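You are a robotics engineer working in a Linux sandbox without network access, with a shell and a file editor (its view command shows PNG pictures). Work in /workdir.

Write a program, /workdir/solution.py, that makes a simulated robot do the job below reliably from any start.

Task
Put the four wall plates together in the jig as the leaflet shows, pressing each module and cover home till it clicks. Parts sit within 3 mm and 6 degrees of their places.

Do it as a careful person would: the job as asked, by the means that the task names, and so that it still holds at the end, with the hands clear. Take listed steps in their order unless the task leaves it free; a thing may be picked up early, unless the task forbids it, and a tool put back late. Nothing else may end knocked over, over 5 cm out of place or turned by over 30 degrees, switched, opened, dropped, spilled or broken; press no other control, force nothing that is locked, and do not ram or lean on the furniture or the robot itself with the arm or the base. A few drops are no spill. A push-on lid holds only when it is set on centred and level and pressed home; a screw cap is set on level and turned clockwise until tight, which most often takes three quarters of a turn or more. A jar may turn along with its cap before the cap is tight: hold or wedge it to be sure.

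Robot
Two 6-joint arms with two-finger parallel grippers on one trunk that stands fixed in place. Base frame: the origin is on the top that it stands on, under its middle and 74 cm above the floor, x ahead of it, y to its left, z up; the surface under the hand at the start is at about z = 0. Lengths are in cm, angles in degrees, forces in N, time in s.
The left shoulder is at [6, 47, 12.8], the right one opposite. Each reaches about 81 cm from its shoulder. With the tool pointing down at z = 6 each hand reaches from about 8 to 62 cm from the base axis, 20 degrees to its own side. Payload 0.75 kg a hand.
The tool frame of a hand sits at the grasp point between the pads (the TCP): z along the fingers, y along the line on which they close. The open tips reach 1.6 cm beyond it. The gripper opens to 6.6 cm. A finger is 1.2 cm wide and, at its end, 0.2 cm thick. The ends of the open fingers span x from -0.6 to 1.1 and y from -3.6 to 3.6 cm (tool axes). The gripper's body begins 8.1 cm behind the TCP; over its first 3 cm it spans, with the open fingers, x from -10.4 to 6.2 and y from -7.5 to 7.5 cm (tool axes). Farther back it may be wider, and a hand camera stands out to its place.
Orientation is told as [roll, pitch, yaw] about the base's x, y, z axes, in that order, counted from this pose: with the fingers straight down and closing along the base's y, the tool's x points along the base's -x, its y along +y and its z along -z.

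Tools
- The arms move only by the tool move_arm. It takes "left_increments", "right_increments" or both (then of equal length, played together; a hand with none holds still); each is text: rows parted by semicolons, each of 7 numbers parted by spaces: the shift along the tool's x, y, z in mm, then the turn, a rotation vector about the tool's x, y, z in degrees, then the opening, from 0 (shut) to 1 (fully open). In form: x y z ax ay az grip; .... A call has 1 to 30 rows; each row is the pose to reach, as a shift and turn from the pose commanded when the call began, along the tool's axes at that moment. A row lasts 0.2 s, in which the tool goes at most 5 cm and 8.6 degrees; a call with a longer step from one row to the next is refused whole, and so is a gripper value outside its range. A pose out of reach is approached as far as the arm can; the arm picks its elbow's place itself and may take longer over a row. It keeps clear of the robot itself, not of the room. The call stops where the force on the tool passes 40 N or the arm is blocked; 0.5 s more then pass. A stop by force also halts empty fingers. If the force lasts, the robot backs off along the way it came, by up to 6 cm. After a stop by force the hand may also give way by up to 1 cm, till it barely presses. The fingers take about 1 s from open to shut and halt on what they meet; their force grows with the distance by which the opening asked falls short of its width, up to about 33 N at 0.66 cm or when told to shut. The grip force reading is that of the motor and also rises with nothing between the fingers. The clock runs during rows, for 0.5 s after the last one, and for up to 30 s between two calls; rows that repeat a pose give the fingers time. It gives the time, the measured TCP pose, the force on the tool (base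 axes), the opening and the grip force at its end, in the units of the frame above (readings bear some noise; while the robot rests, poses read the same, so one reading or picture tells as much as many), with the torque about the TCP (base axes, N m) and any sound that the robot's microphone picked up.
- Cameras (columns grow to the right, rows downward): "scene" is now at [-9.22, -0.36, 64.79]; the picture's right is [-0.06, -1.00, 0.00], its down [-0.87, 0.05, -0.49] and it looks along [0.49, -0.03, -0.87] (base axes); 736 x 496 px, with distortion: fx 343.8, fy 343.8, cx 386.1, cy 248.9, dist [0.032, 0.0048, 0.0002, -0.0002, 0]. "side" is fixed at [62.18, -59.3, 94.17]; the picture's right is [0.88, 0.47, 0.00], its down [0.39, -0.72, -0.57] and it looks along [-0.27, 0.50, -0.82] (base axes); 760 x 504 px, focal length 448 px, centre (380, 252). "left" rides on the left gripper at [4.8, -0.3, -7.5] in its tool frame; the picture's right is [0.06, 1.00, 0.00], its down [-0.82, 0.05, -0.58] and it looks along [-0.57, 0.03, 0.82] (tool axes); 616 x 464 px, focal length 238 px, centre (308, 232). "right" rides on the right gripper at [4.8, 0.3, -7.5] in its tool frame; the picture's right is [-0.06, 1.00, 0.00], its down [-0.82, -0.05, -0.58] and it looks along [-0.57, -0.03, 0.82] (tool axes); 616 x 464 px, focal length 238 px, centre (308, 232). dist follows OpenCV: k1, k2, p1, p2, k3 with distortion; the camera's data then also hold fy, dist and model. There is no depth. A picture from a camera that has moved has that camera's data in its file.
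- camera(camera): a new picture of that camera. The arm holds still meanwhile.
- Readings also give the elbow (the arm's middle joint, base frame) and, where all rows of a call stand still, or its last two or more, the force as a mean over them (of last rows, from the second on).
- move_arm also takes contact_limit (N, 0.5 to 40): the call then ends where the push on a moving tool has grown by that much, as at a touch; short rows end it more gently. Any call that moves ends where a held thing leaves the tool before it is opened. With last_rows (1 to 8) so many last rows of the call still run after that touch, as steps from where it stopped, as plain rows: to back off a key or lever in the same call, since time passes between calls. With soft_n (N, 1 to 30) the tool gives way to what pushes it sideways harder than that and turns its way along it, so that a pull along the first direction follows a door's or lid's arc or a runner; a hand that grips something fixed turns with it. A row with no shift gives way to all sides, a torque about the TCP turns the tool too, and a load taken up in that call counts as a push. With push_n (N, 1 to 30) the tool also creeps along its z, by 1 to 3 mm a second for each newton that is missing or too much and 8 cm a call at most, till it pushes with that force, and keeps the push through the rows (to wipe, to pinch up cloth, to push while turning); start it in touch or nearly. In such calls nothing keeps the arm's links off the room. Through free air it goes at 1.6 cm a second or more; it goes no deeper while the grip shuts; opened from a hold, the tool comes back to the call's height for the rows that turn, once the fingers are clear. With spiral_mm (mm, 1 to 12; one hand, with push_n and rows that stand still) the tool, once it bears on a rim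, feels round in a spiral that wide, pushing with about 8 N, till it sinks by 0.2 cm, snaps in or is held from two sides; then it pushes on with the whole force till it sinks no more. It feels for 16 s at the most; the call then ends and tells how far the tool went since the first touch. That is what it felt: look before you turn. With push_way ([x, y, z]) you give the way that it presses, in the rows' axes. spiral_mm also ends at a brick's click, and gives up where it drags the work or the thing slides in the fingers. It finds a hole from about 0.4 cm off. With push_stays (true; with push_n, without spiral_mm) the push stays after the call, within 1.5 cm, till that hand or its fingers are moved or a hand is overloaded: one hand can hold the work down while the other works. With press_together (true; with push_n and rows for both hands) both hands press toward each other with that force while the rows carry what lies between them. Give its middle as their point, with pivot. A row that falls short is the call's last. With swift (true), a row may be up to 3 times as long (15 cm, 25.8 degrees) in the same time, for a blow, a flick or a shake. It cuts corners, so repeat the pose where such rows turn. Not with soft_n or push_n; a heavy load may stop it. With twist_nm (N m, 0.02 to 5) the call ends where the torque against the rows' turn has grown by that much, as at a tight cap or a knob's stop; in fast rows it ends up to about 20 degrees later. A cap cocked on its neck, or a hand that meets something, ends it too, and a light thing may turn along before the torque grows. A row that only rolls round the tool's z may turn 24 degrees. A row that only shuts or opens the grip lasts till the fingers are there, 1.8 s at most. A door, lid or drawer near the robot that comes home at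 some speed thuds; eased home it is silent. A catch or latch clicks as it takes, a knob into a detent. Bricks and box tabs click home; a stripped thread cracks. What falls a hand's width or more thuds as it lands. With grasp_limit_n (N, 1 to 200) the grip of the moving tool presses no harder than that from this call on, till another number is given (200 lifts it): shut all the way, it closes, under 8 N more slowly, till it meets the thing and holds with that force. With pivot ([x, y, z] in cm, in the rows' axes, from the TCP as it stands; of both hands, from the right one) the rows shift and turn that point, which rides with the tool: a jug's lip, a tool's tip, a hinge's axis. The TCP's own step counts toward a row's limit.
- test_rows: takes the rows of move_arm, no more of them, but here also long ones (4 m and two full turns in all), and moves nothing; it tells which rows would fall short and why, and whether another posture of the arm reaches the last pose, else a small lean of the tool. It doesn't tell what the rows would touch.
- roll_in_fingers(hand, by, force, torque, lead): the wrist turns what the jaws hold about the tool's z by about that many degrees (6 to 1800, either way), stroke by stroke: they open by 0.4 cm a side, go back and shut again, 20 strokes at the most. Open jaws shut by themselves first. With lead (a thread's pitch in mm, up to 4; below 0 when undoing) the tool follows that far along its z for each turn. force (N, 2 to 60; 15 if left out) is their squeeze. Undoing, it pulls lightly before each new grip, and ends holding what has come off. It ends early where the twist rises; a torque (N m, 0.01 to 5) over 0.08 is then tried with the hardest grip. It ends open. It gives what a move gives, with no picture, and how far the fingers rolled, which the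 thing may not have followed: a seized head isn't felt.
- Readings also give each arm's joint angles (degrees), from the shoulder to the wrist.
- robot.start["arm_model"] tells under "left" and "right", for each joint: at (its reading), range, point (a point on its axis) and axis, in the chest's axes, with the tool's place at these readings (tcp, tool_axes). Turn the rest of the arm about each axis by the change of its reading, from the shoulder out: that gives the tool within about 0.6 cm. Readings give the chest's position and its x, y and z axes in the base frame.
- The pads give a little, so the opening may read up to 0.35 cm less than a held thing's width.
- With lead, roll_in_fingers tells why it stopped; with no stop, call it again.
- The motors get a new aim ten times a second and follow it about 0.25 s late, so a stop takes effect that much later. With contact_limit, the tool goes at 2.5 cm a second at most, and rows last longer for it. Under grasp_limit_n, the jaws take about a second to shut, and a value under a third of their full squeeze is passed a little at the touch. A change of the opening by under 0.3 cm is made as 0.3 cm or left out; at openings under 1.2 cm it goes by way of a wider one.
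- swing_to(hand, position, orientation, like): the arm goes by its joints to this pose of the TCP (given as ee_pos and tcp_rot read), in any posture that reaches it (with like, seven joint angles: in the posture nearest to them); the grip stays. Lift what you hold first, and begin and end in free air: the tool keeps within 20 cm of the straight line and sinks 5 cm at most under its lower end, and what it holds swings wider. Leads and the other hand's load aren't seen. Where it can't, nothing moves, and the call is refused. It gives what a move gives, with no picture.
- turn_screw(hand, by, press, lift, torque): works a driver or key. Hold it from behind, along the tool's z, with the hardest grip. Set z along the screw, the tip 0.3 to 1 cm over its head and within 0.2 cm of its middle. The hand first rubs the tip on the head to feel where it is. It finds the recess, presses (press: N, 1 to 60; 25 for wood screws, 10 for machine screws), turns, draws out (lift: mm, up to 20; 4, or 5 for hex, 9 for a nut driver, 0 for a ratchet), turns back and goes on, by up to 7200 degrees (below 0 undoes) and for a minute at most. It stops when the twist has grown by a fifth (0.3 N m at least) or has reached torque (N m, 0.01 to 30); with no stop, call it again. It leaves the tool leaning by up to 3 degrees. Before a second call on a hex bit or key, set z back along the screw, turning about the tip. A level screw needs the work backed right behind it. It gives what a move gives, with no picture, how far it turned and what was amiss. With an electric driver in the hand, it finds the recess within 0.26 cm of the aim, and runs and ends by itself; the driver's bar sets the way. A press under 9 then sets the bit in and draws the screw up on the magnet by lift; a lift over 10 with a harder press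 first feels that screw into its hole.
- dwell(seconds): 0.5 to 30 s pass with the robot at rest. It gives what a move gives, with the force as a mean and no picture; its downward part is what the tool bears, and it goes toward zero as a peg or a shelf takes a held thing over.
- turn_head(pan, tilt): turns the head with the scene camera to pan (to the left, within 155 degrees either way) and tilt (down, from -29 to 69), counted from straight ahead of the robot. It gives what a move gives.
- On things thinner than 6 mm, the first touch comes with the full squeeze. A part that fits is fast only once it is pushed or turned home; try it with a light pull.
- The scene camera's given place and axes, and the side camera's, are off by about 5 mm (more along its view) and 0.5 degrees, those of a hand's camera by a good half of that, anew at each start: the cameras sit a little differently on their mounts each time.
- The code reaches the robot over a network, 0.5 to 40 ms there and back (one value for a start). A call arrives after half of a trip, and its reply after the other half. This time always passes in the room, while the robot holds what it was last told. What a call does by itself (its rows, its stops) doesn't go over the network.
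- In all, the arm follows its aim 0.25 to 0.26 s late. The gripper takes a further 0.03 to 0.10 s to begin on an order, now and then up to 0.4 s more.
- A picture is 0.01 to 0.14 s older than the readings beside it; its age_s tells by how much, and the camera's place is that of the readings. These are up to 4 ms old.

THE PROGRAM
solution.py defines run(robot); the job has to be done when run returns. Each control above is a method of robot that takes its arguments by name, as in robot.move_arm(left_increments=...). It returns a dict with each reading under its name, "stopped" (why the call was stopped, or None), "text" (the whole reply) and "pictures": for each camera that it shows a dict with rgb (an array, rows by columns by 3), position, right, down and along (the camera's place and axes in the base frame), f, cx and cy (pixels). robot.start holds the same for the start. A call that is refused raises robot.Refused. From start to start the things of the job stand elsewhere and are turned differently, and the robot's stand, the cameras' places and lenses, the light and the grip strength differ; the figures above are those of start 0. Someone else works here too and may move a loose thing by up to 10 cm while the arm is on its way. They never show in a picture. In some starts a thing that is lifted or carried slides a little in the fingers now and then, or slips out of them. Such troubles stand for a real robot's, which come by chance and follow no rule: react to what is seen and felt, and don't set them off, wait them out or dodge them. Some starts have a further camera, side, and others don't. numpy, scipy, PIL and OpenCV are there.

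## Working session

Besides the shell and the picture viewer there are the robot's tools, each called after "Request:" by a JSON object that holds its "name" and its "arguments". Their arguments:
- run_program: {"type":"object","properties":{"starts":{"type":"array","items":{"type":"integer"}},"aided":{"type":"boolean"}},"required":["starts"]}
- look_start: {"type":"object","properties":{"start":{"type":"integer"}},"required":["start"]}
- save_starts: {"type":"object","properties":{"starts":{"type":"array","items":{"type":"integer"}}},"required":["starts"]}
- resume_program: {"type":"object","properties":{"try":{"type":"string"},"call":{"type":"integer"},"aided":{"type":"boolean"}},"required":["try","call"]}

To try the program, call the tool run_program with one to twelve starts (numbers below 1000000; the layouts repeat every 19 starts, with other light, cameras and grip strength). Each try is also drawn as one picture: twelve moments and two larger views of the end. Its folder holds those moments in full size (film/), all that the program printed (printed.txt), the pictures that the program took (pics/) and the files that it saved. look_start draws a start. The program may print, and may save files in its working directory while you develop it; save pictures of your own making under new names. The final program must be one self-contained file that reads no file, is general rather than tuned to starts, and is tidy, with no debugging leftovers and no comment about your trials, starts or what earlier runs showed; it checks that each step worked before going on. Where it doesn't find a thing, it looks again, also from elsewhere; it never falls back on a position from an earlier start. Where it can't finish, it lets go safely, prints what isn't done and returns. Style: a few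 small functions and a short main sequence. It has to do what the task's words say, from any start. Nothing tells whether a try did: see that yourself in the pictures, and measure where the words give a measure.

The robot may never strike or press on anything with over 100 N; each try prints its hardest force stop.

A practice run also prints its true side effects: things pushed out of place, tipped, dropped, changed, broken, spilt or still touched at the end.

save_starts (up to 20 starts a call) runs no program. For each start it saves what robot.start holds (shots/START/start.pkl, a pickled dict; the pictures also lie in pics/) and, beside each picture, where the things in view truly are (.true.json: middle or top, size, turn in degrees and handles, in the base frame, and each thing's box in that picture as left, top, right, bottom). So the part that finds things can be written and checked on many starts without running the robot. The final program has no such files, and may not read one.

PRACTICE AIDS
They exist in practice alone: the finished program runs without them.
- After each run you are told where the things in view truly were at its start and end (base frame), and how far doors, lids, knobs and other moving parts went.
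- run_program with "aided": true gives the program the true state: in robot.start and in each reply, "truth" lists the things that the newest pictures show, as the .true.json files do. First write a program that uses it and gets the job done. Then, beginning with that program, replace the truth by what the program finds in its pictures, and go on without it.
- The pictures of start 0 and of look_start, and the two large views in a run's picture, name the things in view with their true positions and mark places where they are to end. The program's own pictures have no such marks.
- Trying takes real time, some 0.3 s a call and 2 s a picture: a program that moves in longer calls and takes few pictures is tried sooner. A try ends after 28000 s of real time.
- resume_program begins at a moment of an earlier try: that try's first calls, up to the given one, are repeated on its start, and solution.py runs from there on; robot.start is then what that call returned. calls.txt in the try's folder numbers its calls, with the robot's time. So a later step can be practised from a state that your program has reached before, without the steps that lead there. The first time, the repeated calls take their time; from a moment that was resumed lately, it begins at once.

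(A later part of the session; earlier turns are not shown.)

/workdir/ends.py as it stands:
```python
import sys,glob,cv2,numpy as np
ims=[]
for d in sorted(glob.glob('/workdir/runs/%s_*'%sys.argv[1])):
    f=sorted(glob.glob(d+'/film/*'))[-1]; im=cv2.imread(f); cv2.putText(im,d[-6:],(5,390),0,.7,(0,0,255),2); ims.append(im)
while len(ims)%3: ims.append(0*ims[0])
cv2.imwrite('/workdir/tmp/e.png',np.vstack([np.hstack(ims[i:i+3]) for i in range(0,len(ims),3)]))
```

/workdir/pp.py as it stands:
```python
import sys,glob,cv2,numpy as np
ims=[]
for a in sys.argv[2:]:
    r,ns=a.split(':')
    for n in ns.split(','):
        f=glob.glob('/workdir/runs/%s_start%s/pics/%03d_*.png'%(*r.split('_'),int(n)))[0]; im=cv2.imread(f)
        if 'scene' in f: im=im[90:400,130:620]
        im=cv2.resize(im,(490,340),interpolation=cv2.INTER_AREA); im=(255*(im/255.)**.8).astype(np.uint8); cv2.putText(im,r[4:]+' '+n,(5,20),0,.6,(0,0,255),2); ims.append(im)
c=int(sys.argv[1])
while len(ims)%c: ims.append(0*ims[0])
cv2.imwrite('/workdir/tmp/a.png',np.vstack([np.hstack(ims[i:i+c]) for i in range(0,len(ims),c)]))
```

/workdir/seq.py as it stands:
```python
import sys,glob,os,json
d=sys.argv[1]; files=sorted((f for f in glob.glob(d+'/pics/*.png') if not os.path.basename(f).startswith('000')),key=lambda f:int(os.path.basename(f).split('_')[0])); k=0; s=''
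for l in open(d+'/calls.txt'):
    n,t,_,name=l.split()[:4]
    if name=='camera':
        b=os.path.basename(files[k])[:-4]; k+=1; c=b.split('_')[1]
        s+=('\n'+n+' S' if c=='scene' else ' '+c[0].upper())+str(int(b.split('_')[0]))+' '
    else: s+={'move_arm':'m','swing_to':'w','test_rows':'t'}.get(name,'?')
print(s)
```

View /workdir/tmp/a.png

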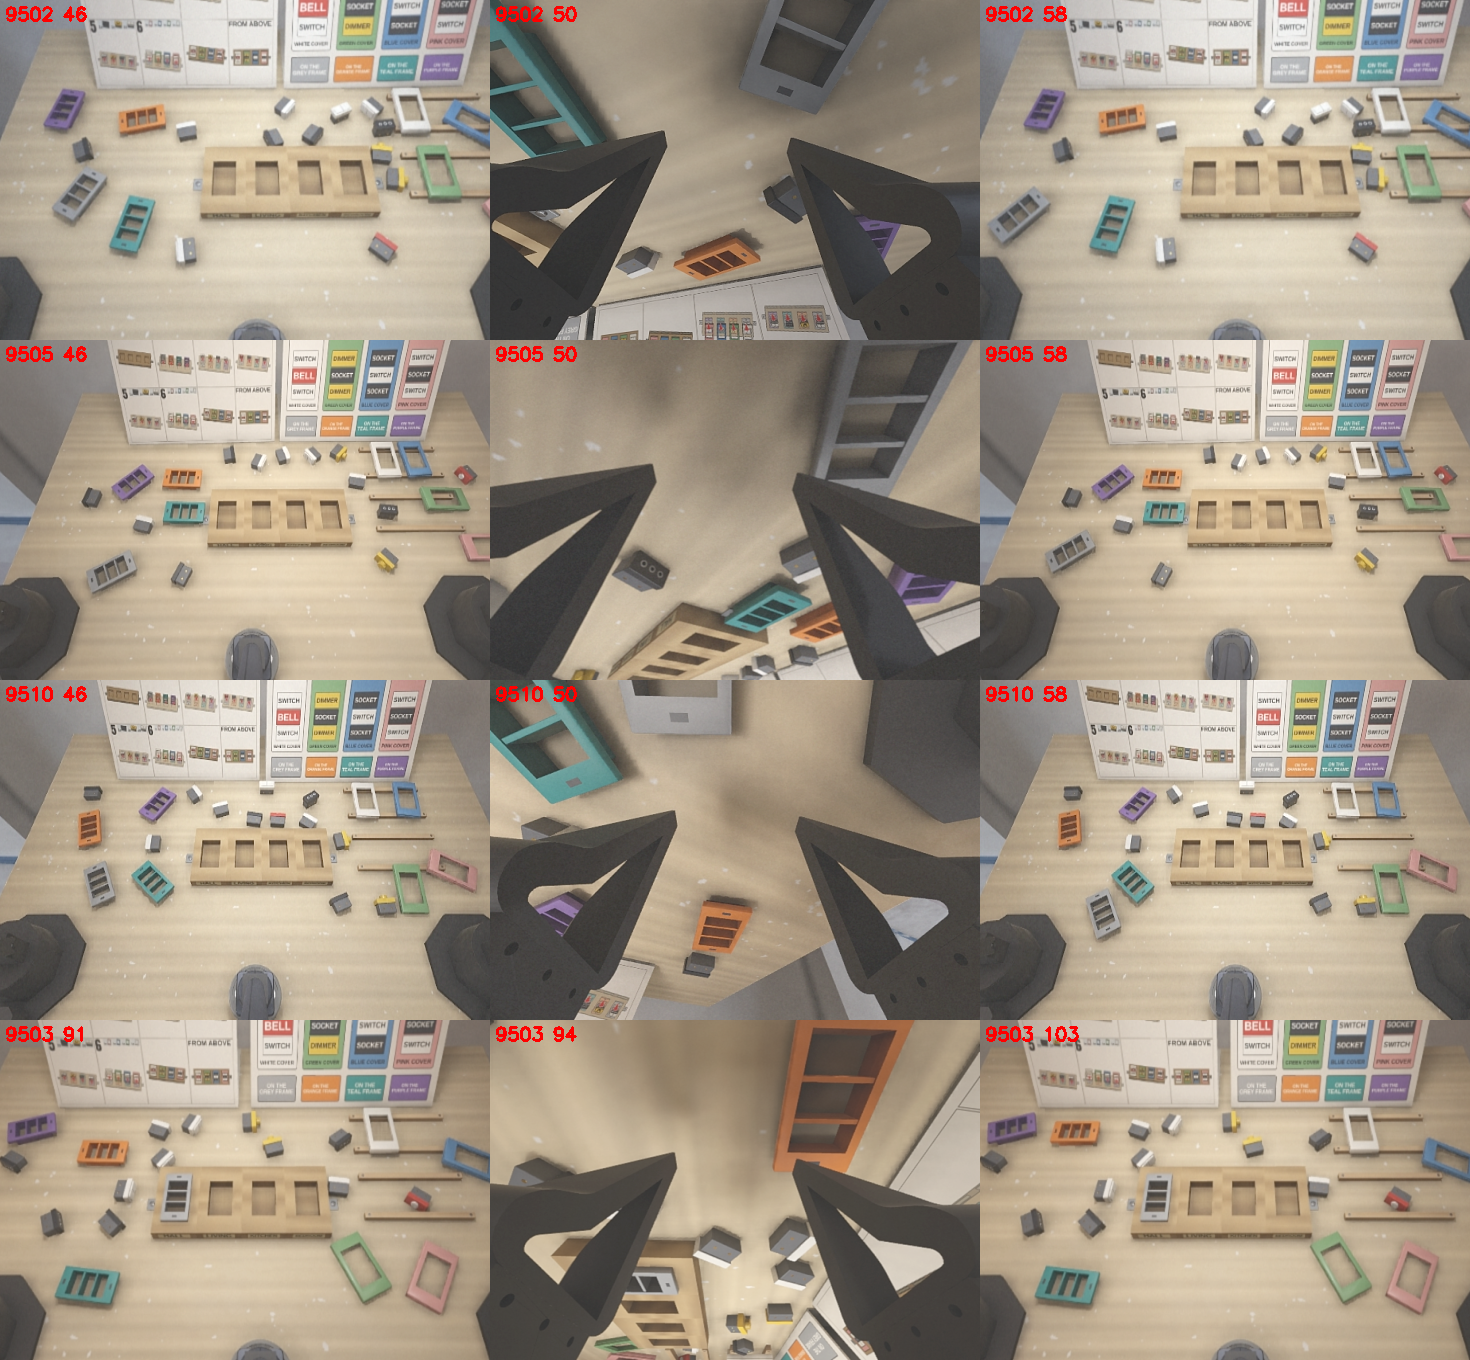

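```bash
cd /workdir && python3 seq.py runs/020_start9508 | sed -n 10,14p
```

```text
324 S365 tmm R369 tmmmm R375 m R377 mmmmtm R385 tmmmm R391 mm R394 m R396 m R398 mmmmmmm
364 S407 tmm R411 tmmmmm R418 mmm R422 mmmmtmmmm L433 mmm L438 m
395 S440 tmm L444 tmmmm L450 mm L453 mmmmtm L461 tmm L465 tmm L469 tmmmm L476 m L478 m L480 mm L483 m L485 mm L488 mmmmmmmmmm
452 S499 tmm R503 tmmmm R509 mm R512 mmmmtmmmm L523 tmmmm L529 m L531 m L533 mm L536 mmmmmmmm
497 S545 tmm R549 tmmmm R555 mm R558 mmmmmtm R566 tmmmmm R573 mm R577 m R579 mmm R583 mmmmmmmm
```

```bash
cd /workdir && python3 pp.py 3 020_9508:407,418,422,433,440,444
```

```text
(no output)
```

View /workdir/tmp/a.png

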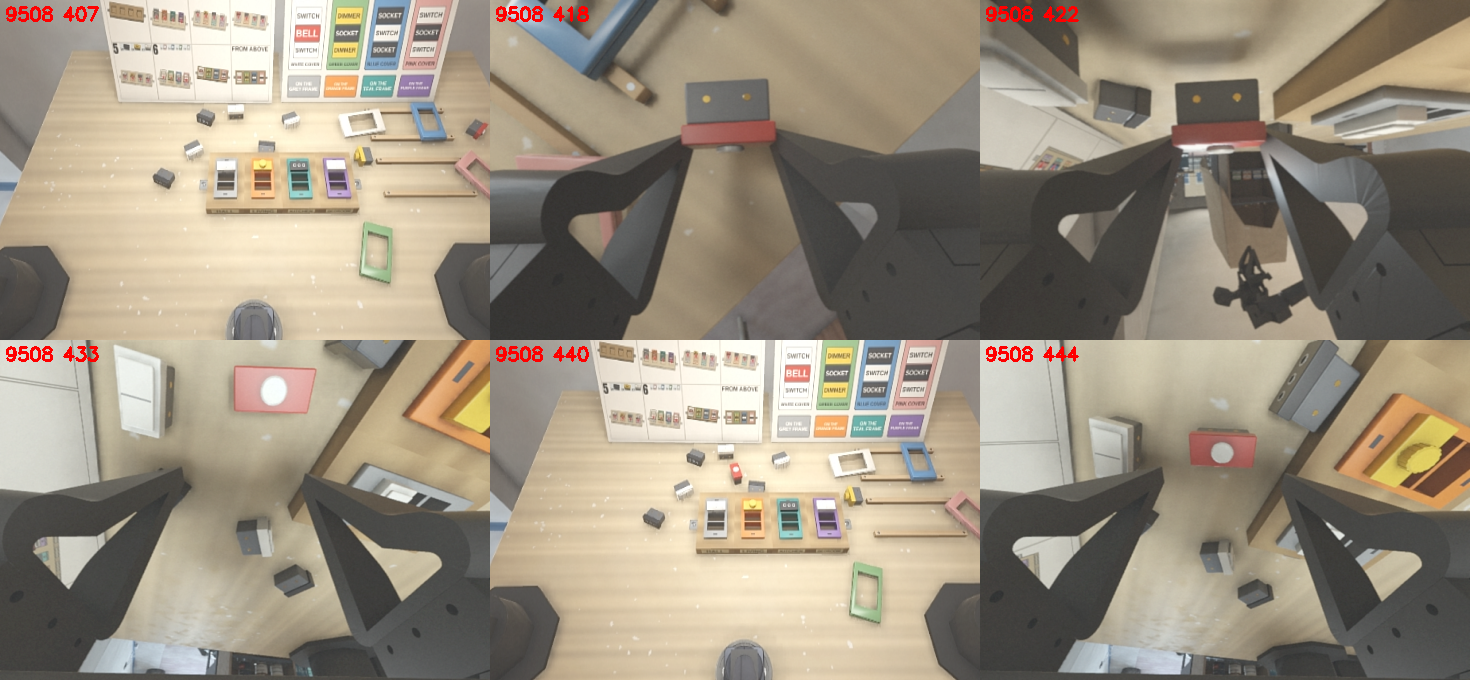

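Request:
{"name": "run_program", "arguments": {"starts": [9512,9513,9514,9515,9516,9517,9518,123456,271828,314159,577215,866025], "aided": false}}

```text
start 9512: the program ran to its end; ended at 1417 s after 914 calls; force stops 0; side effects: none; picture: runs/021_start9512/film.png
truly, at the start (base frame, cm): grey module frame middle [30.0, 34.7, 1.0], turned 108.0 degrees; orange module frame middle [43.1, 30.8, 1.0], turned -89.0 degrees; teal module frame middle [10.0, 13.4, 1.0], turned -125.0 degrees; purple module frame middle [37.9, 49.8, 1.0], turned 79.0 degrees; white switch module middle [45.6, 23.4, 1.1], turned -153.0 degrees; red bell module middle [21.7, -17.1, 1.1], turned 68.0 degrees; white switch module middle [49.8, -5.1, 1.1], turned 77.0 degrees; white cover plate middle [46.8, -28.3, 1.8], turned -90.0 degrees; yellow dimmer module middle [39.8, 5.9, 1.1], turned 5.0 degrees; black socket module middle [48.7, 17.0, 1.1], turned 16.0 degrees; yellow dimmer module middle [42.4, -6.0, 1.1], turned -171.0 degrees; green cover plate middle [23.8, -26.1, 1.4], turned -93.0 degrees; black socket module middle [29.7, 25.8, 1.1], turned -66.0 degrees; white switch module middle [42.1, 39.0, 1.1], turned -55.0 degrees; black socket module middle [41.2, 15.7, 1.1], turned -33.0 degrees; blue cover plate middle [40.4, -45.2, 1.2], turned -9.0 degrees
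truly, at the end (base frame, cm): grey module frame middle [30.0, 16.2, 2.2], turned 90.0 degrees; orange module frame middle [30.0, 7.7, 2.2], turned -90.0 degrees; teal module frame middle [30.0, -0.7, 2.2], turned -90.0 degrees; purple module frame middle [30.0, -9.3, 2.2], turned -90.0 degrees; white switch module middle [32.3, 16.1, 2.8], turned 90.0 degrees; red bell module middle [30.0, 16.1, 2.9], turned -90.0 degrees; white switch module middle [27.7, -9.3, 2.8], turned -90.0 degrees; white cover plate middle [30.0, 16.2, 3.1], turned 90.0 degrees; yellow dimmer module middle [32.3, 7.7, 3.1], turned 90.0 degrees; black socket module middle [27.7, -0.7, 2.6], turned 90.0 degrees; yellow dimmer module middle [27.7, 7.7, 3.1], turned 90.0 degrees; green cover plate middle [30.0, 7.7, 3.1], turned -90.0 degrees; black socket module middle [30.0, 7.7, 2.6], turned -90.0 degrees; white switch module middle [27.7, 16.1, 2.8], turned -90.0 degrees; black socket module middle [32.3, -0.7, 2.6], turned -90.0 degrees; blue cover plate middle [30.0, -0.7, 3.1], turned -90.0 degrees
Trying again: the grey is not where it was.
All four wall plates are together.

start 9513: the program ran to its end; ended at 1366 s after 865 calls; force stops 0; side effects: none; picture: runs/021_start9513/film.png
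truly, at the start (base frame, cm): grey module frame middle [20.5, 40.0, 1.0], turned 142.0 degrees; orange module frame middle [46.8, 33.4, 1.0], turned -9.0 degrees; teal module frame middle [26.9, 25.7, 1.0], turned -92.0 degrees; purple module frame middle [32.5, 48.0, 1.0], turned 82.0 degrees; white switch module middle [24.5, -17.7, 1.1], turned 100.0 degrees; red bell module middle [40.4, -9.1, 1.1], turned 83.0 degrees; white switch module middle [49.1, 22.6, 1.1], turned -100.0 degrees; white cover plate middle [34.5, -47.1, 0.6], turned 55.0 degrees; yellow dimmer module middle [47.6, -12.5, 1.1], turned -178.0 degrees; black socket module middle [40.3, 6.9, 1.6], turned -99.0 degrees; yellow dimmer module middle [41.3, 18.5, 1.1], turned 100.0 degrees; green cover plate middle [15.0, -21.4, 0.6], turned -78.0 degrees; black socket module middle [48.8, 15.8, 1.1], turned 141.0 degrees; white switch module middle [46.8, 6.7, 1.1], turned -88.0 degrees; black socket module middle [35.6, 27.4, 1.1], turned -85.0 degrees; blue cover plate middle [46.5, -35.7, 1.8], turned -90.0 degrees
truly, at the end (base frame, cm): grey module frame middle [30.1, 16.2, 2.2], turned 90.0 degrees; orange module frame middle [30.1, 7.7, 2.2], turned -90.0 degrees; teal module frame middle [30.0, -0.7, 2.2], turned -90.0 degrees; purple module frame middle [30.0, -9.2, 2.2], turned -90.0 degrees; white switch module middle [27.7, -9.1, 2.8], turned 90.0 degrees; red bell module middle [30.1, 16.1, 2.8], turned -90.0 degrees; white switch module middle [27.8, 16.1, 2.8], turned 90.0 degrees; white cover plate middle [30.1, 16.2, 3.1], turned -90.0 degrees; yellow dimmer module middle [27.8, 7.7, 3.1], turned -90.0 degrees; black socket module middle [32.3, -0.7, 2.6], turned -90.0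 degrees; yellow dimmer module middle [32.4, 7.6, 3.1], turned -90.0 degrees; green cover plate middle [30.1, 7.7, 3.1], turned 90.0 degrees; black socket module middle [30.1, 7.7, 2.6], turned -90.0 degrees; white switch module middle [32.4, 16.1, 2.8], turned -90.0 degrees; black socket module middle [27.7, -0.7, 2.6], turned -90.0 degrees; blue cover plate middle [30.0, -0.7, 3.1], turned 90.0 degrees
All four wall plates are together.

start 9514: the program ran to its end; ended at 1457 s after 937 calls; force stops 0; side effects: none; picture: runs/021_start9514/film.png
truly, at the start (base frame, cm): grey module frame middle [32.4, 44.3, 1.0], turned -92.0 degrees; orange module frame middle [47.0, 24.2, 1.0], turned -90.0 degrees; teal module frame middle [35.7, 18.1, 1.0], turned -153.0 degrees; purple module frame middle [39.3, 34.1, 1.0], turned -28.0 degrees; white switch module middle [48.9, -22.8, 1.1], turned 78.0 degrees; red bell module middle [40.2, -26.0, 1.1], turned 137.0 degrees; white switch module middle [40.9, -17.9, 1.1], turned 108.0 degrees; white cover plate middle [46.5, -36.5, 1.8], turned -90.0 degrees; yellow dimmer module middle [47.7, 13.8, 1.1], turned 87.0 degrees; black socket module middle [13.1, 11.8, 1.1], turned -30.0 degrees; yellow dimmer module middle [17.2, -26.2, 1.1], turned 178.0 degrees; green cover plate middle [29.4, -35.8, 1.8], turned 55.0 degrees; black socket module middle [26.7, 34.7, 1.1], turned -179.0 degrees; white switch module middle [21.9, 25.1, 1.1], turned -5.0 degrees; black socket module middle [47.8, 45.3, 1.1], turned 31.0 degrees; blue cover plate middle [40.0, -50.3, 1.8], turned -49.0 degrees
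truly, at the end (base frame, cm): grey module frame middle [30.1, 6.2, 2.2], turned -90.0 degrees; orange module frame middle [30.1, -2.2, 2.2], turned 90.0 degrees; teal module frame middle [30.0, -10.7, 2.2], turned 90.0 degrees; purple module frame middle [30.1, -19.2, 2.2], turned -90.0 degrees; white switch module middle [27.8, -19.1, 2.8], turned -90.0 degrees; red bell module middle [30.1, 6.1, 2.8], turned 90.0 degrees; white switch module middle [32.4, -19.2, 2.8], turned 90.0 degrees; white cover plate middle [30.1, 6.2, 3.1], turned 91.0 degrees; yellow dimmer module middle [32.4, -2.2, 3.1], turned -90.0 degrees; black socket module middle [30.1, -2.2, 2.6], turned 90.0 degrees; yellow dimmer module middle [27.8, -2.2, 3.1], turned -89.0 degrees; green cover plate middle [30.1, -2.2, 3.1], turned 90.0 degrees; black socket module middle [30.1, -19.1, 2.7], turned 90.0 degrees; white switch module middle [27.8, 6.1, 2.8], turned -90.0 degrees; black socket module middle [27.7, -10.7, 2.6], turned -89.0 degrees; blue cover plate middle [30.0, -10.7, 3.1], turned -90.0 degrees
Trying again: the teal is not where it was.
All four wall plates are together.

start 9515: the program ran to its end; ended at 1541 s after 970 calls; force stops 0; side effects: none; picture: runs/021_start9515/film.png
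truly, at the start (base frame, cm): grey module frame middle [27.6, 46.5, 1.0], turned 29.0 degrees; orange module frame middle [42.3, 16.1, 1.0], turned 4.0 degrees; teal module frame middle [15.6, 27.3, 1.0], turned 99.0 degrees; purple module frame middle [39.9, 46.7, 1.0], turned 36.0 degrees; white switch module middle [32.5, -26.8, 1.1], turned -55.0 degrees; red bell module middle [50.1, -20.4, 1.1], turned 84.0 degrees; white switch module middle [48.2, 28.3, 1.1], turned 67.0 degrees; white cover plate middle [46.7, -28.2, 1.8], turned -92.0 degrees; yellow dimmer module middle [45.2, -6.3, 1.1], turned -154.0 degrees; black socket module middle [40.2, 29.6, 1.1], turned 76.0 degrees; yellow dimmer module middle [40.9, 3.6, 1.1], turned -20.0 degrees; green cover plate middle [16.0, -22.4, 0.6], turned -2.0 degrees; black socket module middle [12.4, 5.7, 1.1], turned 142.0 degrees; white switch module middle [21.6, 35.8, 1.1], turned -51.0 degrees; black socket module middle [50.0, 8.8, 1.1], turned 5.0 degrees; blue cover plate middle [45.2, -40.7, 1.8], turned -99.0 degrees
truly, at the end (base frame, cm): grey module frame middle [30.1, 11.2, 2.2], turned -90.0 degrees; orange module frame middle [30.1, 2.7, 2.2], turned 90.0 degrees; teal module frame middle [30.1, -5.8, 2.2], turned 90.0 degrees; purple module frame middle [30.1, -14.2, 2.2], turned -90.0 degrees; white switch module middle [32.4, -14.2, 2.8], turned -90.0 degrees; red bell module middle [30.1, 11.1, 2.8], turned 90.0 degrees; white switch module middle [27.8, -14.2, 2.8], turned 90.0 degrees; white cover plate middle [30.1, 11.2, 3.1], turned 90.0 degrees; yellow dimmer module middle [27.8, 2.7, 3.1], turned -90.0 degrees; black socket module middle [27.8, -5.8, 2.6], turned 90.0 degrees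; yellow dimmer module middle [32.4, 2.6, 3.1], turned -90.0 degrees; green cover plate middle [30.1, 2.7, 3.1], turned 90.0 degrees; black socket module middle [30.1, 2.6, 2.6], turned 90.0 degrees; white switch module middle [27.8, 11.1, 2.8], turned 90.0 degrees; black socket module middle [32.4, -5.8, 2.6], turned 90.0 degrees; blue cover plate middle [30.1, -5.8, 3.1], turned -90.0 degrees
Trying again: the purple is not where it was.
All four wall plates are together.

start 9516: the program ran to its end; ended at 1479 s after 928 calls; force stops 0; side effects: none; picture: runs/021_start9516/film.png
truly, at the start (base frame, cm): grey module frame middle [24.8, 48.1, 1.0], turned 62.0 degrees; orange module frame middle [45.8, 31.7, 1.0], turned -90.0 degrees; teal module frame middle [32.2, 36.1, 1.0], turned -86.0 degrees; purple module frame middle [37.4, 45.7, 1.0], turned -65.0 degrees; white switch module middle [49.6, -16.0, 1.1], turned -91.0 degrees; red bell module middle [44.9, -1.6, 1.1], turned 90.0 degrees; white switch module middle [13.7, 21.4, 1.1], turned -75.0 degrees; white cover plate middle [45.1, -28.2, 1.8], turned 154.0 degrees; yellow dimmer module middle [48.0, 9.0, 1.1], turned 132.0 degrees; black socket module middle [23.7, 28.2, 1.1], turned 96.0 degrees; yellow dimmer module middle [14.9, -3.4, 1.1], turned 121.0 degrees; green cover plate middle [24.2, -29.8, 1.5], turned -83.0 degrees; black socket module middle [42.2, 23.5, 1.1], turned 27.0 degrees; white switch module middle [43.7, 16.5, 1.1], turned 115.0 degrees; black socket module middle [41.3, 5.7, 1.1], turned 173.0 degrees; blue cover plate middle [45.3, -47.8, 0.6], turned -89.0 degrees
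truly, at the end (base frame, cm): grey module frame middle [30.1, 16.2, 2.2], turned 90.0 degrees; orange module frame middle [30.1, 7.7, 2.2], turned 90.0 degrees; teal module frame middle [30.1, -0.8, 2.2], turned -90.0 degrees; purple module frame middle [30.1, -9.2, 2.2], turned -90.0 degrees; white switch module middle [27.8, -9.1, 2.8], turned -90.0 degrees; red bell module middle [30.1, 16.1, 2.8], turned 90.0 degrees; white switch module middle [27.8, 16.2, 2.8], turned -90.0 degrees; white cover plate middle [30.1, 16.2, 3.1], turned -90.0 degrees; yellow dimmer module middle [32.4, 7.6, 3.1], turned -90.0 degrees; black socket module middle [27.8, -0.9, 2.6], turned -90.0 degrees; yellow dimmer module middle [27.8, 7.6, 3.1], turned -90.0 degrees; green cover plate middle [30.1, 7.7, 3.1], turned 90.0 degrees; black socket module middle [30.1, 7.6, 2.6], turned 90.0 degrees; white switch module middle [32.4, 16.1, 2.8], turned -90.0 degrees; black socket module middle [32.4, -0.9, 2.6], turned -90.0 degrees; blue cover plate middle [30.1, -0.8, 3.1], turned -90.0 degrees
Trying again: the teal is not where it was.
All four wall plates are together.

start 9517: the program ran to its end; ended at 1445 s after 930 calls; force stops 0; side effects: none; picture: runs/021_start9517/film.png
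truly, at the start (base frame, cm): grey module frame middle [33.1, 40.7, 1.0], turned -70.0 degrees; orange module frame middle [49.9, 45.7, 1.0], turned 87.0 degrees; teal module frame middle [23.1, 25.1, 1.0], turned -120.0 degrees; purple module frame middle [38.4, 28.2, 1.0], turned -23.0 degrees; white switch module middle [41.9, -6.5, 1.1], turned -85.0 degrees; red bell module middle [46.9, -15.3, 1.1], turned -112.0 degrees; white switch module middle [41.0, 0.1, 1.1], turned -155.0 degrees; white cover plate middle [46.9, -34.9, 1.8], turned -90.0 degrees; yellow dimmer module middle [21.4, -26.6, 1.1], turned 103.0 degrees; black socket module middle [49.0, -1.2, 1.1], turned -6.0 degrees; yellow dimmer module middle [14.8, -32.3, 1.1], turned 178.0 degrees; green cover plate middle [35.6, -32.7, 1.2], turned -14.0 degrees; black socket module middle [49.7, 20.4, 1.1], turned 62.0 degrees; white switch module middle [14.7, 3.8, 1.1], turned -141.0 degrees; black socket module middle [35.2, 16.4, 1.1], turned -90.0 degrees; blue cover plate middle [43.2, -59.9, 0.6], turned 155.0 degrees
truly, at the end (base frame, cm): grey module frame middle [30.1, 6.2, 2.2], turned -90.0 degrees; orange module frame middle [30.1, -2.2, 2.2], turned 90.0 degrees; teal module frame middle [29.9, -10.8, 2.2], turned -90.0 degrees; purple module frame middle [30.0, -19.2, 2.2], turned 90.0 degrees; white switch module middle [32.3, -19.3, 2.8], turned 90.0 degrees; red bell module middle [30.1, 6.2, 2.8], turned -90.0 degrees; white switch module middle [32.4, 6.1, 2.8], turned -90.0 degrees; white cover plate middle [30.1, 6.2, 3.1], turned 90.0 degrees; yellow dimmer module middle [32.4, -2.2, 3.1], turned 90.0 degrees; black socket module middle [30.1, -2.2, 2.6], turned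 -90.0 degrees; yellow dimmer module middle [27.8, -2.2, 3.1], turned -90.0 degrees; green cover plate middle [30.1, -2.2, 3.1], turned -90.0 degrees; black socket module middle [27.6, -10.8, 2.6], turned 90.0 degrees; white switch module middle [29.9, -10.7, 2.8], turned -89.0 degrees; black socket module middle [30.0, -19.2, 2.6], turned 90.0 degrees; blue cover plate middle [29.9, -10.8, 3.1], turned -90.0 degrees
Trying again: the dimmer is not where it was.
All four wall plates are together.

start 9518: the program ran to its end; ended at 1449 s after 911 calls; force stops 0; side effects: none; picture: runs/021_start9518/film.png
truly, at the start (base frame, cm): grey module frame middle [28.6, 36.7, 1.0], turned -125.0 degrees; orange module frame middle [42.1, 16.4, 1.0], turned -26.0 degrees; teal module frame middle [12.1, 15.8, 1.0], turned 146.0 degrees; purple module frame middle [43.0, 42.3, 1.0], turned 46.0 degrees; white switch module middle [47.0, -10.4, 1.7], turned -90.0 degrees; red bell module middle [49.3, -24.4, 1.1], turned 91.0 degrees; white switch module middle [39.8, 5.5, 1.7], turned -91.0 degrees; white cover plate middle [46.0, -33.2, 1.8], turned 109.0 degrees; yellow dimmer module middle [40.8, -5.8, 1.1], turned -40.0 degrees; black socket module middle [12.2, -14.3, 1.1], turned 165.0 degrees; yellow dimmer module middle [41.5, -13.2, 1.1], turned 150.0 degrees; green cover plate middle [27.1, -35.7, 1.8], turned 62.0 degrees; black socket module middle [33.0, 26.5, 1.1], turned 4.0 degrees; white switch module middle [48.1, 5.4, 1.7], turned -88.0 degrees; black socket module middle [41.9, 32.5, 1.1], turned 173.0 degrees; blue cover plate middle [40.6, -57.9, 0.6], turned -27.0 degrees
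truly, at the end (base frame, cm): grey module frame middle [30.1, 6.2, 2.2], turned -90.0 degrees; orange module frame middle [30.1, -2.2, 2.2], turned 90.0 degrees; teal module frame middle [30.1, -10.7, 2.2], turned -90.0 degrees; purple module frame middle [30.0, -19.2, 2.2], turned -90.0 degrees; white switch module middle [32.3, -19.1, 2.8], turned 90.0 degrees; red bell module middle [30.1, 6.2, 2.8], turned -90.0 degrees; white switch module middle [32.4, 6.2, 2.8], turned -90.0 degrees; white cover plate middle [30.1, 6.2, 3.1], turned 90.0 degrees; yellow dimmer module middle [32.4, -2.2, 3.1], turned -90.0 degrees; black socket module middle [30.1, -2.3, 2.6], turned 90.0 degrees; yellow dimmer module middle [27.8, -2.3, 3.1], turned -90.0 degrees; green cover plate middle [30.1, -2.2, 3.1], turned 90.0 degrees; black socket module middle [30.0, -19.2, 2.7], turned -90.0 degrees; white switch module middle [27.8, 6.2, 2.8], turned -89.0 degrees; black socket module middle [27.8, -10.6, 2.6], turned 90.0 degrees; blue cover plate middle [30.1, -10.7, 3.1], turned -90.0 degrees
Trying again: the switch is not where it was.
Trying again: no hand can take the switch.
Trying again: the fingers missed the pink.
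All four wall plates are together.

start 123456: the program ran to its end; ended at 1455 s after 913 calls; force stops 0; side effects: none; picture: runs/021_start123456/film.png
truly, at the start (base frame, cm): grey module frame middle [20.5, 40.0, 1.0], turned 142.0 degrees; orange module frame middle [46.8, 33.4, 1.0], turned -9.0 degrees; teal module frame middle [26.9, 25.7, 1.0], turned -92.0 degrees; purple module frame middle [32.5, 48.0, 1.0], turned 82.0 degrees; white switch module middle [24.5, -17.7, 1.1], turned 100.0 degrees; red bell module middle [40.4, -9.1, 1.1], turned 83.0 degrees; white switch module middle [49.1, 22.6, 1.1], turned -100.0 degrees; white cover plate middle [34.5, -47.1, 0.6], turned 55.0 degrees; yellow dimmer module middle [47.6, -12.5, 1.1], turned -178.0 degrees; black socket module middle [40.3, 6.9, 1.6], turned -99.0 degrees; yellow dimmer module middle [41.3, 18.5, 1.1], turned 100.0 degrees; green cover plate middle [15.0, -21.4, 0.6], turned -78.0 degrees; black socket module middle [48.8, 15.8, 1.1], turned 141.0 degrees; white switch module middle [46.8, 6.7, 1.1], turned -88.0 degrees; black socket module middle [35.6, 27.4, 1.1], turned -85.0 degrees; blue cover plate middle [46.5, -35.7, 1.8], turned -90.0 degrees
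truly, at the end (base frame, cm): grey module frame middle [30.0, 16.2, 2.2], turned 90.0 degrees; orange module frame middle [30.0, 7.7, 2.2], turned 90.0 degrees; teal module frame middle [30.1, -0.7, 2.2], turned -90.0 degrees; purple module frame middle [30.0, -9.2, 2.2], turned -90.0 degrees; white switch module middle [27.7, -9.2, 2.8], turned -90.0 degrees; red bell module middle [30.0, 16.1, 2.9], turned -90.0 degrees; white switch module middle [27.7, 16.1, 2.8], turned 90.0 degrees; white cover plate middle [30.0, 16.2, 3.1], turned 90.0 degrees; yellow dimmer module middle [27.7, 7.7, 3.1], turned -90.0 degrees; black socket module middle [32.4, -0.7, 2.6], turned -90.0 degrees; yellow dimmer module middle [32.3, 7.7, 3.1], turned -90.0 degrees; green cover plate middle [30.0, 7.7, 3.1], turned 90.0 degrees; black socket module middle [30.0, 7.7, 2.6], turned 90.0 degrees; white switch module middle [32.3, 16.1, 2.8], turned 90.0 degrees; black socket module middle [27.8, -0.7, 2.6], turned 90.0 degrees; blue cover plate middle [30.1, -0.7, 3.1], turned 89.0 degrees
Trying again: the teal is not where it was.
All four wall plates are together.

start 271828: the program ran to its end; ended at 1446 s after 931 calls; force stops 0; side effects: none; picture: runs/021_start271828/film.png
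truly, at the start (base frame, cm): grey module frame middle [32.4, 44.3, 1.0], turned -92.0 degrees; orange module frame middle [47.0, 24.2, 1.0], turned -90.0 degrees; teal module frame middle [35.7, 18.1, 1.0], turned -153.0 degrees; purple module frame middle [39.3, 34.1, 1.0], turned -28.0 degrees; white switch module middle [48.9, -22.8, 1.1], turned 78.0 degrees; red bell module middle [40.2, -26.0, 1.1], turned 137.0 degrees; white switch module middle [40.9, -17.9, 1.1], turned 108.0 degrees; white cover plate middle [46.5, -36.5, 1.8], turned -90.0 degrees; yellow dimmer module middle [47.7, 13.8, 1.1], turned 87.0 degrees; black socket module middle [13.1, 11.8, 1.1], turned -30.0 degrees; yellow dimmer module middle [17.2, -26.2, 1.1], turned 178.0 degrees; green cover plate middle [29.4, -35.8, 1.8], turned 55.0 degrees; black socket module middle [26.7, 34.7, 1.1], turned -179.0 degrees; white switch module middle [21.9, 25.1, 1.1], turned -5.0 degrees; black socket module middle [47.8, 45.3, 1.1], turned 31.0 degrees; blue cover plate middle [40.0, -50.3, 1.8], turned -49.0 degrees
truly, at the end (base frame, cm): grey module frame middle [30.1, 6.2, 2.2], turned -90.0 degrees; orange module frame middle [30.0, -2.3, 2.2], turned 90.0 degrees; teal module frame middle [30.0, -10.8, 2.2], turned 91.0 degrees; purple module frame middle [29.9, -19.2, 2.2], turned -90.0 degrees; white switch module middle [27.6, -19.2, 2.9], turned -90.0 degrees; red bell module middle [30.1, 6.1, 2.8], turned -90.0 degrees; white switch module middle [32.2, -19.2, 2.9], turned 90.0 degrees; white cover plate middle [30.1, 6.2, 3.1], turned 90.0 degrees; yellow dimmer module middle [32.3, -2.3, 3.1], turned -90.0 degrees; black socket module middle [30.0, -2.3, 2.6], turned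 90.0 degrees; yellow dimmer module middle [27.7, -2.3, 3.1], turned 90.0 degrees; green cover plate middle [30.0, -2.3, 3.1], turned -90.0 degrees; black socket module middle [29.9, -19.2, 2.7], turned -90.0 degrees; white switch module middle [27.8, 6.1, 2.8], turned 90.0 degrees; black socket module middle [27.7, -10.8, 2.7], turned -89.0 degrees; blue cover plate middle [30.0, -10.8, 3.1], turned -89.0 degrees
All four wall plates are together.

start 314159: the program ran to its end; ended at 2001 s after 1082 calls; force stops 0; side effects: none; picture: runs/021_start314159/film.png
truly, at the start (base frame, cm): grey module frame middle [20.5, 40.0, 1.0], turned 142.0 degrees; orange module frame middle [46.7, 33.5, 1.0], turned -9.0 degrees; teal module frame middle [26.9, 25.7, 1.0], turned -92.0 degrees; purple module frame middle [32.5, 48.1, 1.0], turned 82.0 degrees; white switch module middle [24.5, -17.7, 1.1], turned 100.0 degrees; red bell module middle [40.4, -9.1, 1.1], turned 83.0 degrees; white switch module middle [49.1, 22.6, 1.1], turned -100.0 degrees; white cover plate middle [34.5, -47.1, 0.6], turned 55.0 degrees; yellow dimmer module middle [47.6, -12.5, 1.1], turned -178.0 degrees; black socket module middle [40.3, 6.9, 1.6], turned -99.0 degrees; yellow dimmer module middle [41.3, 18.6, 1.1], turned 100.0 degrees; green cover plate middle [15.0, -21.4, 0.6], turned -78.0 degrees; black socket module middle [48.7, 15.8, 1.1], turned 141.0 degrees; white switch module middle [46.8, 6.7, 1.1], turned -88.0 degrees; black socket module middle [35.6, 27.4, 1.1], turned -85.0 degrees; blue cover plate middle [46.5, -35.7, 1.8], turned -90.0 degrees
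truly, at the end (base frame, cm): grey module frame middle [30.1, 16.3, 2.2], turned 90.0 degrees; orange module frame middle [30.0, 7.7, 2.2], turned 90.0 degrees; teal module frame middle [30.0, -0.8, 2.2], turned -90.0 degrees; purple module frame middle [30.1, -9.2, 2.2], turned 90.0 degrees; white switch module middle [32.4, -9.1, 2.8], turned -90.0 degrees; red bell module middle [30.1, 16.3, 2.8], turned 90.0 degrees; white switch module middle [27.8, 16.3, 2.8], turned 90.0 degrees; white cover plate middle [30.1, 16.3, 3.1], turned 90.0 degrees; yellow dimmer module middle [27.7, 7.7, 3.1], turned -90.0 degrees; black socket module middle [32.3, -0.8, 2.6], turned 90.0 degrees; yellow dimmer module middle [32.3, 7.7, 3.1], turned -90.0 degrees; green cover plate middle [30.0, 7.7, 3.1], turned 90.0 degrees; black socket module middle [30.0, 7.8, 2.6], turned -90.0 degrees; white switch module middle [32.4, 16.3, 2.8], turned 90.0 degrees; black socket module middle [27.7, -0.8, 2.6], turned -90.0 degrees; blue cover plate middle [30.0, -0.8, 3.1], turned 90.0 degrees
Trying again: the switch is not where it was.
Trying again: the arm was stopped on its way.
Trying again: no hand can take the bell.
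Trying again: no bell is in sight.
Trying again: the bell is not where it was.
Trying again: no bell is in sight.
All four wall plates are together.

start 577215: the program ran to its end; ended at 1475 s after 955 calls; force stops 0; side effects: none; picture: runs/021_start577215/film.png
truly, at the start (base frame, cm): grey module frame middle [32.3, 44.3, 1.0], turned -92.0 degrees; orange module frame middle [47.0, 24.2, 1.0], turned -90.0 degrees; teal module frame middle [35.7, 18.2, 1.0], turned -152.0 degrees; purple module frame middle [39.3, 34.1, 1.0], turned -28.0 degrees; white switch module middle [49.0, -22.8, 1.1], turned 78.0 degrees; red bell module middle [40.2, -26.0, 1.1], turned 137.0 degrees; white switch module middle [40.9, -17.9, 1.1], turned 108.0 degrees; white cover plate middle [46.5, -36.5, 1.8], turned -90.0 degrees; yellow dimmer module middle [47.7, 13.8, 1.1], turned 87.0 degrees; black socket module middle [13.1, 11.9, 1.1], turned -30.0 degrees; yellow dimmer module middle [17.2, -26.2, 1.1], turned 178.0 degrees; green cover plate middle [29.4, -35.8, 1.8], turned 55.0 degrees; black socket module middle [26.6, 34.7, 1.1], turned -179.0 degrees; white switch module middle [21.9, 25.1, 1.1], turned -5.0 degrees; black socket module middle [47.8, 45.3, 1.1], turned 31.0 degrees; blue cover plate middle [40.0, -50.3, 1.8], turned -49.0 degrees
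truly, at the end (base frame, cm): grey module frame middle [30.0, 6.3, 2.2], turned -90.0 degrees; orange module frame middle [30.1, -2.2, 2.2], turned 90.0 degrees; teal module frame middle [30.1, -10.7, 2.2], turned 90.0 degrees; purple module frame middle [30.1, -19.3, 2.2], turned -90.0 degrees; white switch module middle [27.8, -19.3, 2.8], turned -90.0 degrees; red bell module middle [30.0, 6.3, 2.8], turned -90.0 degrees; white switch module middle [32.4, -19.2, 2.8], turned -90.0 degrees; white cover plate middle [30.0, 6.3, 3.1], turned 90.0 degrees; yellow dimmer module middle [32.4, -2.3, 3.1], turned -90.0 degrees; black socket module middle [30.1, -2.2, 2.6], turned 90.0 degrees; yellow dimmer module middle [27.8, -2.2, 3.1], turned 90.0 degrees; green cover plate middle [30.1, -2.2, 3.1], turned -90.0 degrees; black socket module middle [30.1, -19.3, 2.6], turned -90.0 degrees; white switch module middle [27.7, 6.3, 2.8], turned 90.0 degrees; black socket module middle [27.8, -10.6, 2.7], turned -90.0 degrees; blue cover plate middle [30.1, -10.7, 3.1], turned -90.0 degrees
All four wall plates are together.

start 866025: the program ran to its end; ended at 1277 s after 848 calls; force stops 0; side effects: none; picture: runs/021_start866025/film.png
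truly, at the start (base frame, cm): grey module frame middle [17.2, 31.3, 1.0], turned 30.0 degrees; orange module frame middle [40.9, 18.5, 1.0], turned -2.0 degrees; teal module frame middle [31.2, 16.9, 1.0], turned -2.0 degrees; purple module frame middle [39.8, 31.3, 1.0], turned 46.0 degrees; white switch module middle [40.2, -27.8, 1.1], turned 77.0 degrees; red bell module middle [42.1, -57.0, 1.1], turned -156.0 degrees; white switch module middle [28.3, 26.5, 1.1], turned 75.0 degrees; white cover plate middle [46.5, -36.5, 1.8], turned -90.0 degrees; yellow dimmer module middle [49.1, -24.6, 1.1], turned -42.0 degrees; black socket module middle [48.7, 6.5, 1.1], turned 8.0 degrees; yellow dimmer module middle [19.3, -30.6, 1.1], turned -140.0 degrees; green cover plate middle [34.8, -48.9, 1.2], turned -177.0 degrees; black socket module middle [16.3, 15.7, 1.1], turned 156.0 degrees; white switch module middle [48.4, -8.6, 1.1], turned 15.0 degrees; black socket module middle [35.5, 40.9, 1.1], turned 172.0 degrees; blue cover plate middle [46.6, -44.4, 1.8], turned -88.0 degrees
truly, at the end (base frame, cm): grey module frame middle [30.0, 6.2, 2.2], turned 90.0 degrees; orange module frame middle [30.1, -2.2, 2.2], turned 90.0 degrees; teal module frame middle [30.1, -10.8, 2.2], turned -90.0 degrees; purple module frame middle [30.1, -19.2, 2.2], turned -90.0 degrees; white switch module middle [32.4, -19.2, 2.8], turned 90.0 degrees; red bell module middle [30.0, 6.1, 2.8], turned -90.0 degrees; white switch module middle [27.7, 6.1, 2.9], turned 90.0 degrees; white cover plate middle [30.0, 6.2, 3.1], turned -89.0 degrees; yellow dimmer module middle [32.4, -2.2, 3.1], turned 90.0 degrees; black socket module middle [30.1, -2.2, 2.6], turned -90.0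 degrees; yellow dimmer module middle [27.8, -2.2, 3.1], turned -90.0 degrees; green cover plate middle [30.1, -2.2, 3.1], turned -90.0 degrees; black socket module middle [30.1, -19.2, 2.7], turned -90.0 degrees; white switch module middle [30.1, -10.8, 2.8], turned 90.0 degrees; black socket module middle [27.8, -10.8, 2.6], turned -90.0 degrees; blue cover plate middle [30.1, -10.8, 3.1], turned -90.0 degrees
Trying again: the grey is not where it was.
All four wall plates are together.
```

```bash
cd /workdir; python3 ends.py 021; python3 -c "
import cv2; im=cv2.imread('tmp/e.png'); T=[im[r*400+130:r*400+260,c*640+220:c*640+470] for r in range(4) for c in range(3)]
import numpy as np; cv2.imwrite('tmp/e.png',cv2.resize(np.vstack([np.hstack(T[i:i+4]) for i in (0,4,8)]),None,fx=1.4,fy=1.4,interpolation=cv2.INTER_CUBIC))"; python3 seq.py runs/021_start314159 | sed -n 7,20p | cut -c1-170; echo; python3 seq.py runs/021_start9518 | sed -n '7,10p;24,40p' | cut -c1-150
```

```text
161 S188 tmm L192 tmmmm L199 m L201 mmmtm L208 tmm L212 tmm L217 tmmmm L223 mm L226 m L229 m L231 mmmmmmmm
209 S241 tmm L245 tmmmm L251 mm L255 mmmtm L261 tmmmm L268 m L270 m L272 m L274 mmmmmmmm
249 S284 tmm L288 tmmmm L294 mm L298 m L300 mmmm L305 mmmmmmmmmm
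280 S317 tmm R321 tmmmmmm R329 mmm R334 mmmtmmmm L344 tmmmmm L351 mmm L355 mmmtmmm R364 mmm R369 m
330 S371 tm R374 tmmmm R380 mm R383 mmmmtmm R392 tmm R396 tmmmm R403 m R405 m R407 m R409 mmmmmmmm
375 S418 tm R421 tmmmm R427 mm R430 mmmmtmmm L440 tmmmm L446 mmmmw L452 m
410 S454 tm L457 mmm L462 m
419 S464 m L466 m L468 mm L471 mmm R476 m R478 mm R481 mmmmmw L488 mw
445 S492 tm L495 tmm L500 mmmm L505 m
459 S508 m L510 m L512 mm L515 mmm R520 m R522 mm R525 mmmmm L531 m
483 S533 tm L536 tm L539 tm L543 tmmmmmm L551 mm L554 m L557 mm L560 mmmmmmmmm
518 S570 tmm L574 tmm L578 tmmmm L584 m L586 mmmtm L592 tmmmm L598 mm L602 mmmmtm L609 tmm L613 tmmmm L619 m L621 m L623 mmmm L628 mmmmmmmmmmm
587 S640 tmm L644 tmm L648 tmmmm L654 mm L657 mmmmtm L664 tmmmm L670 m L672 m L674 mm L677 mmmmmmmmmmm
636 S690 tmmw R695 tm R698 tmmmm R704 m R706 mmmtmm R713 tmmmm R719 mm R722 mmmmtm R729 tmm R734 tmmmm R740 m R742 m R744 mm R747 mmmmmmmmmmm

160 S189 tmm L193 tmm L198 tmmmm L204 mw L207 m L209 mm L213 mmmmmmmm
191 S222 tm R225 tmmmmm R232 m R235 mmmmtm R242 tmmmm R249 m R251 m R253 m R255 mmmmmmmm
231 S265 tm R268 tmmmm R274 mm R278 mmmmtm R285 tmmmm R291 mm R295 m R297 m R299 mmmmmmmm
272 S308 tmm R312 tmmmm R318 mm R322 m R324 mm R327 mmmmmmmm
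866 S920 tm R923 tmmmmmm R931 m
879 S933 tm R936 tmm R940 tmmmm R946 mm R949 m R951 mmm R955 mmmmmmmmmm
```

View /workdir/tmp/e.png

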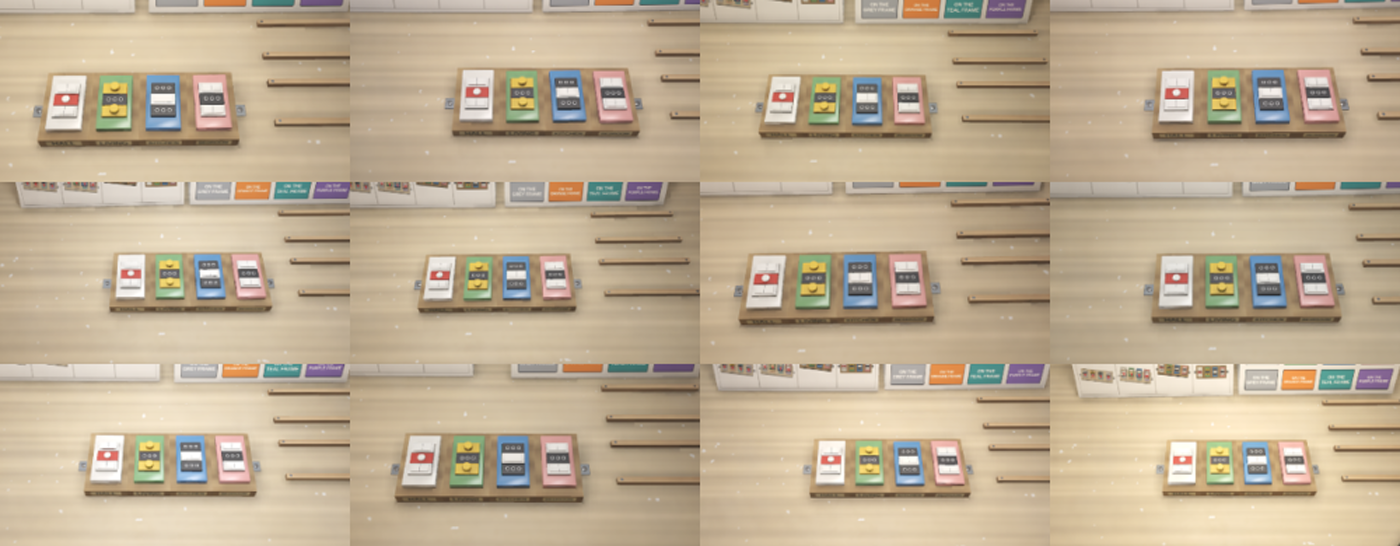

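```bash
cd /workdir && python3 pp.py 3 021_314159:446,454,457,495,500,536,539,543,551; python3 seq.py runs/021_start9518 | sed -n '11,23p' | cut -c1-150 | awk 'length($0)<60'
```

```text
425 S469 tmm R473 mmmm R478 m
664 S715 tmm R719 tm R722 mmmm R728 m
```

View /workdir/tmp/a.png

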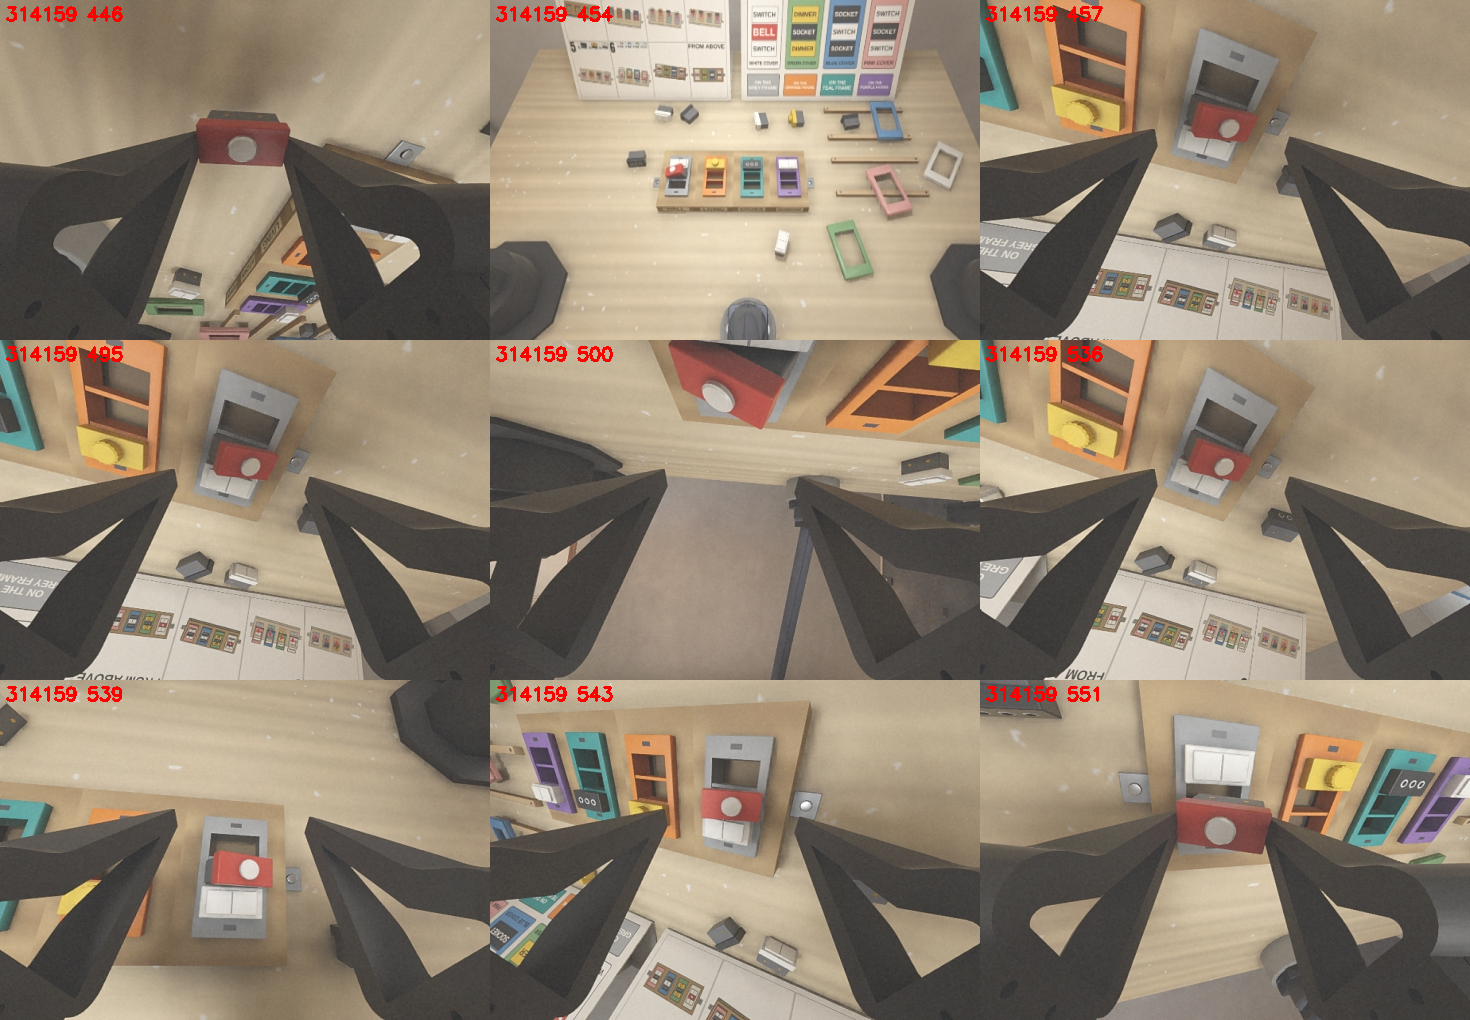

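```bash
cd /workdir && python3 pp.py 3 021_9518:473,722,920,923,933,940
```

```text
(no output)
```

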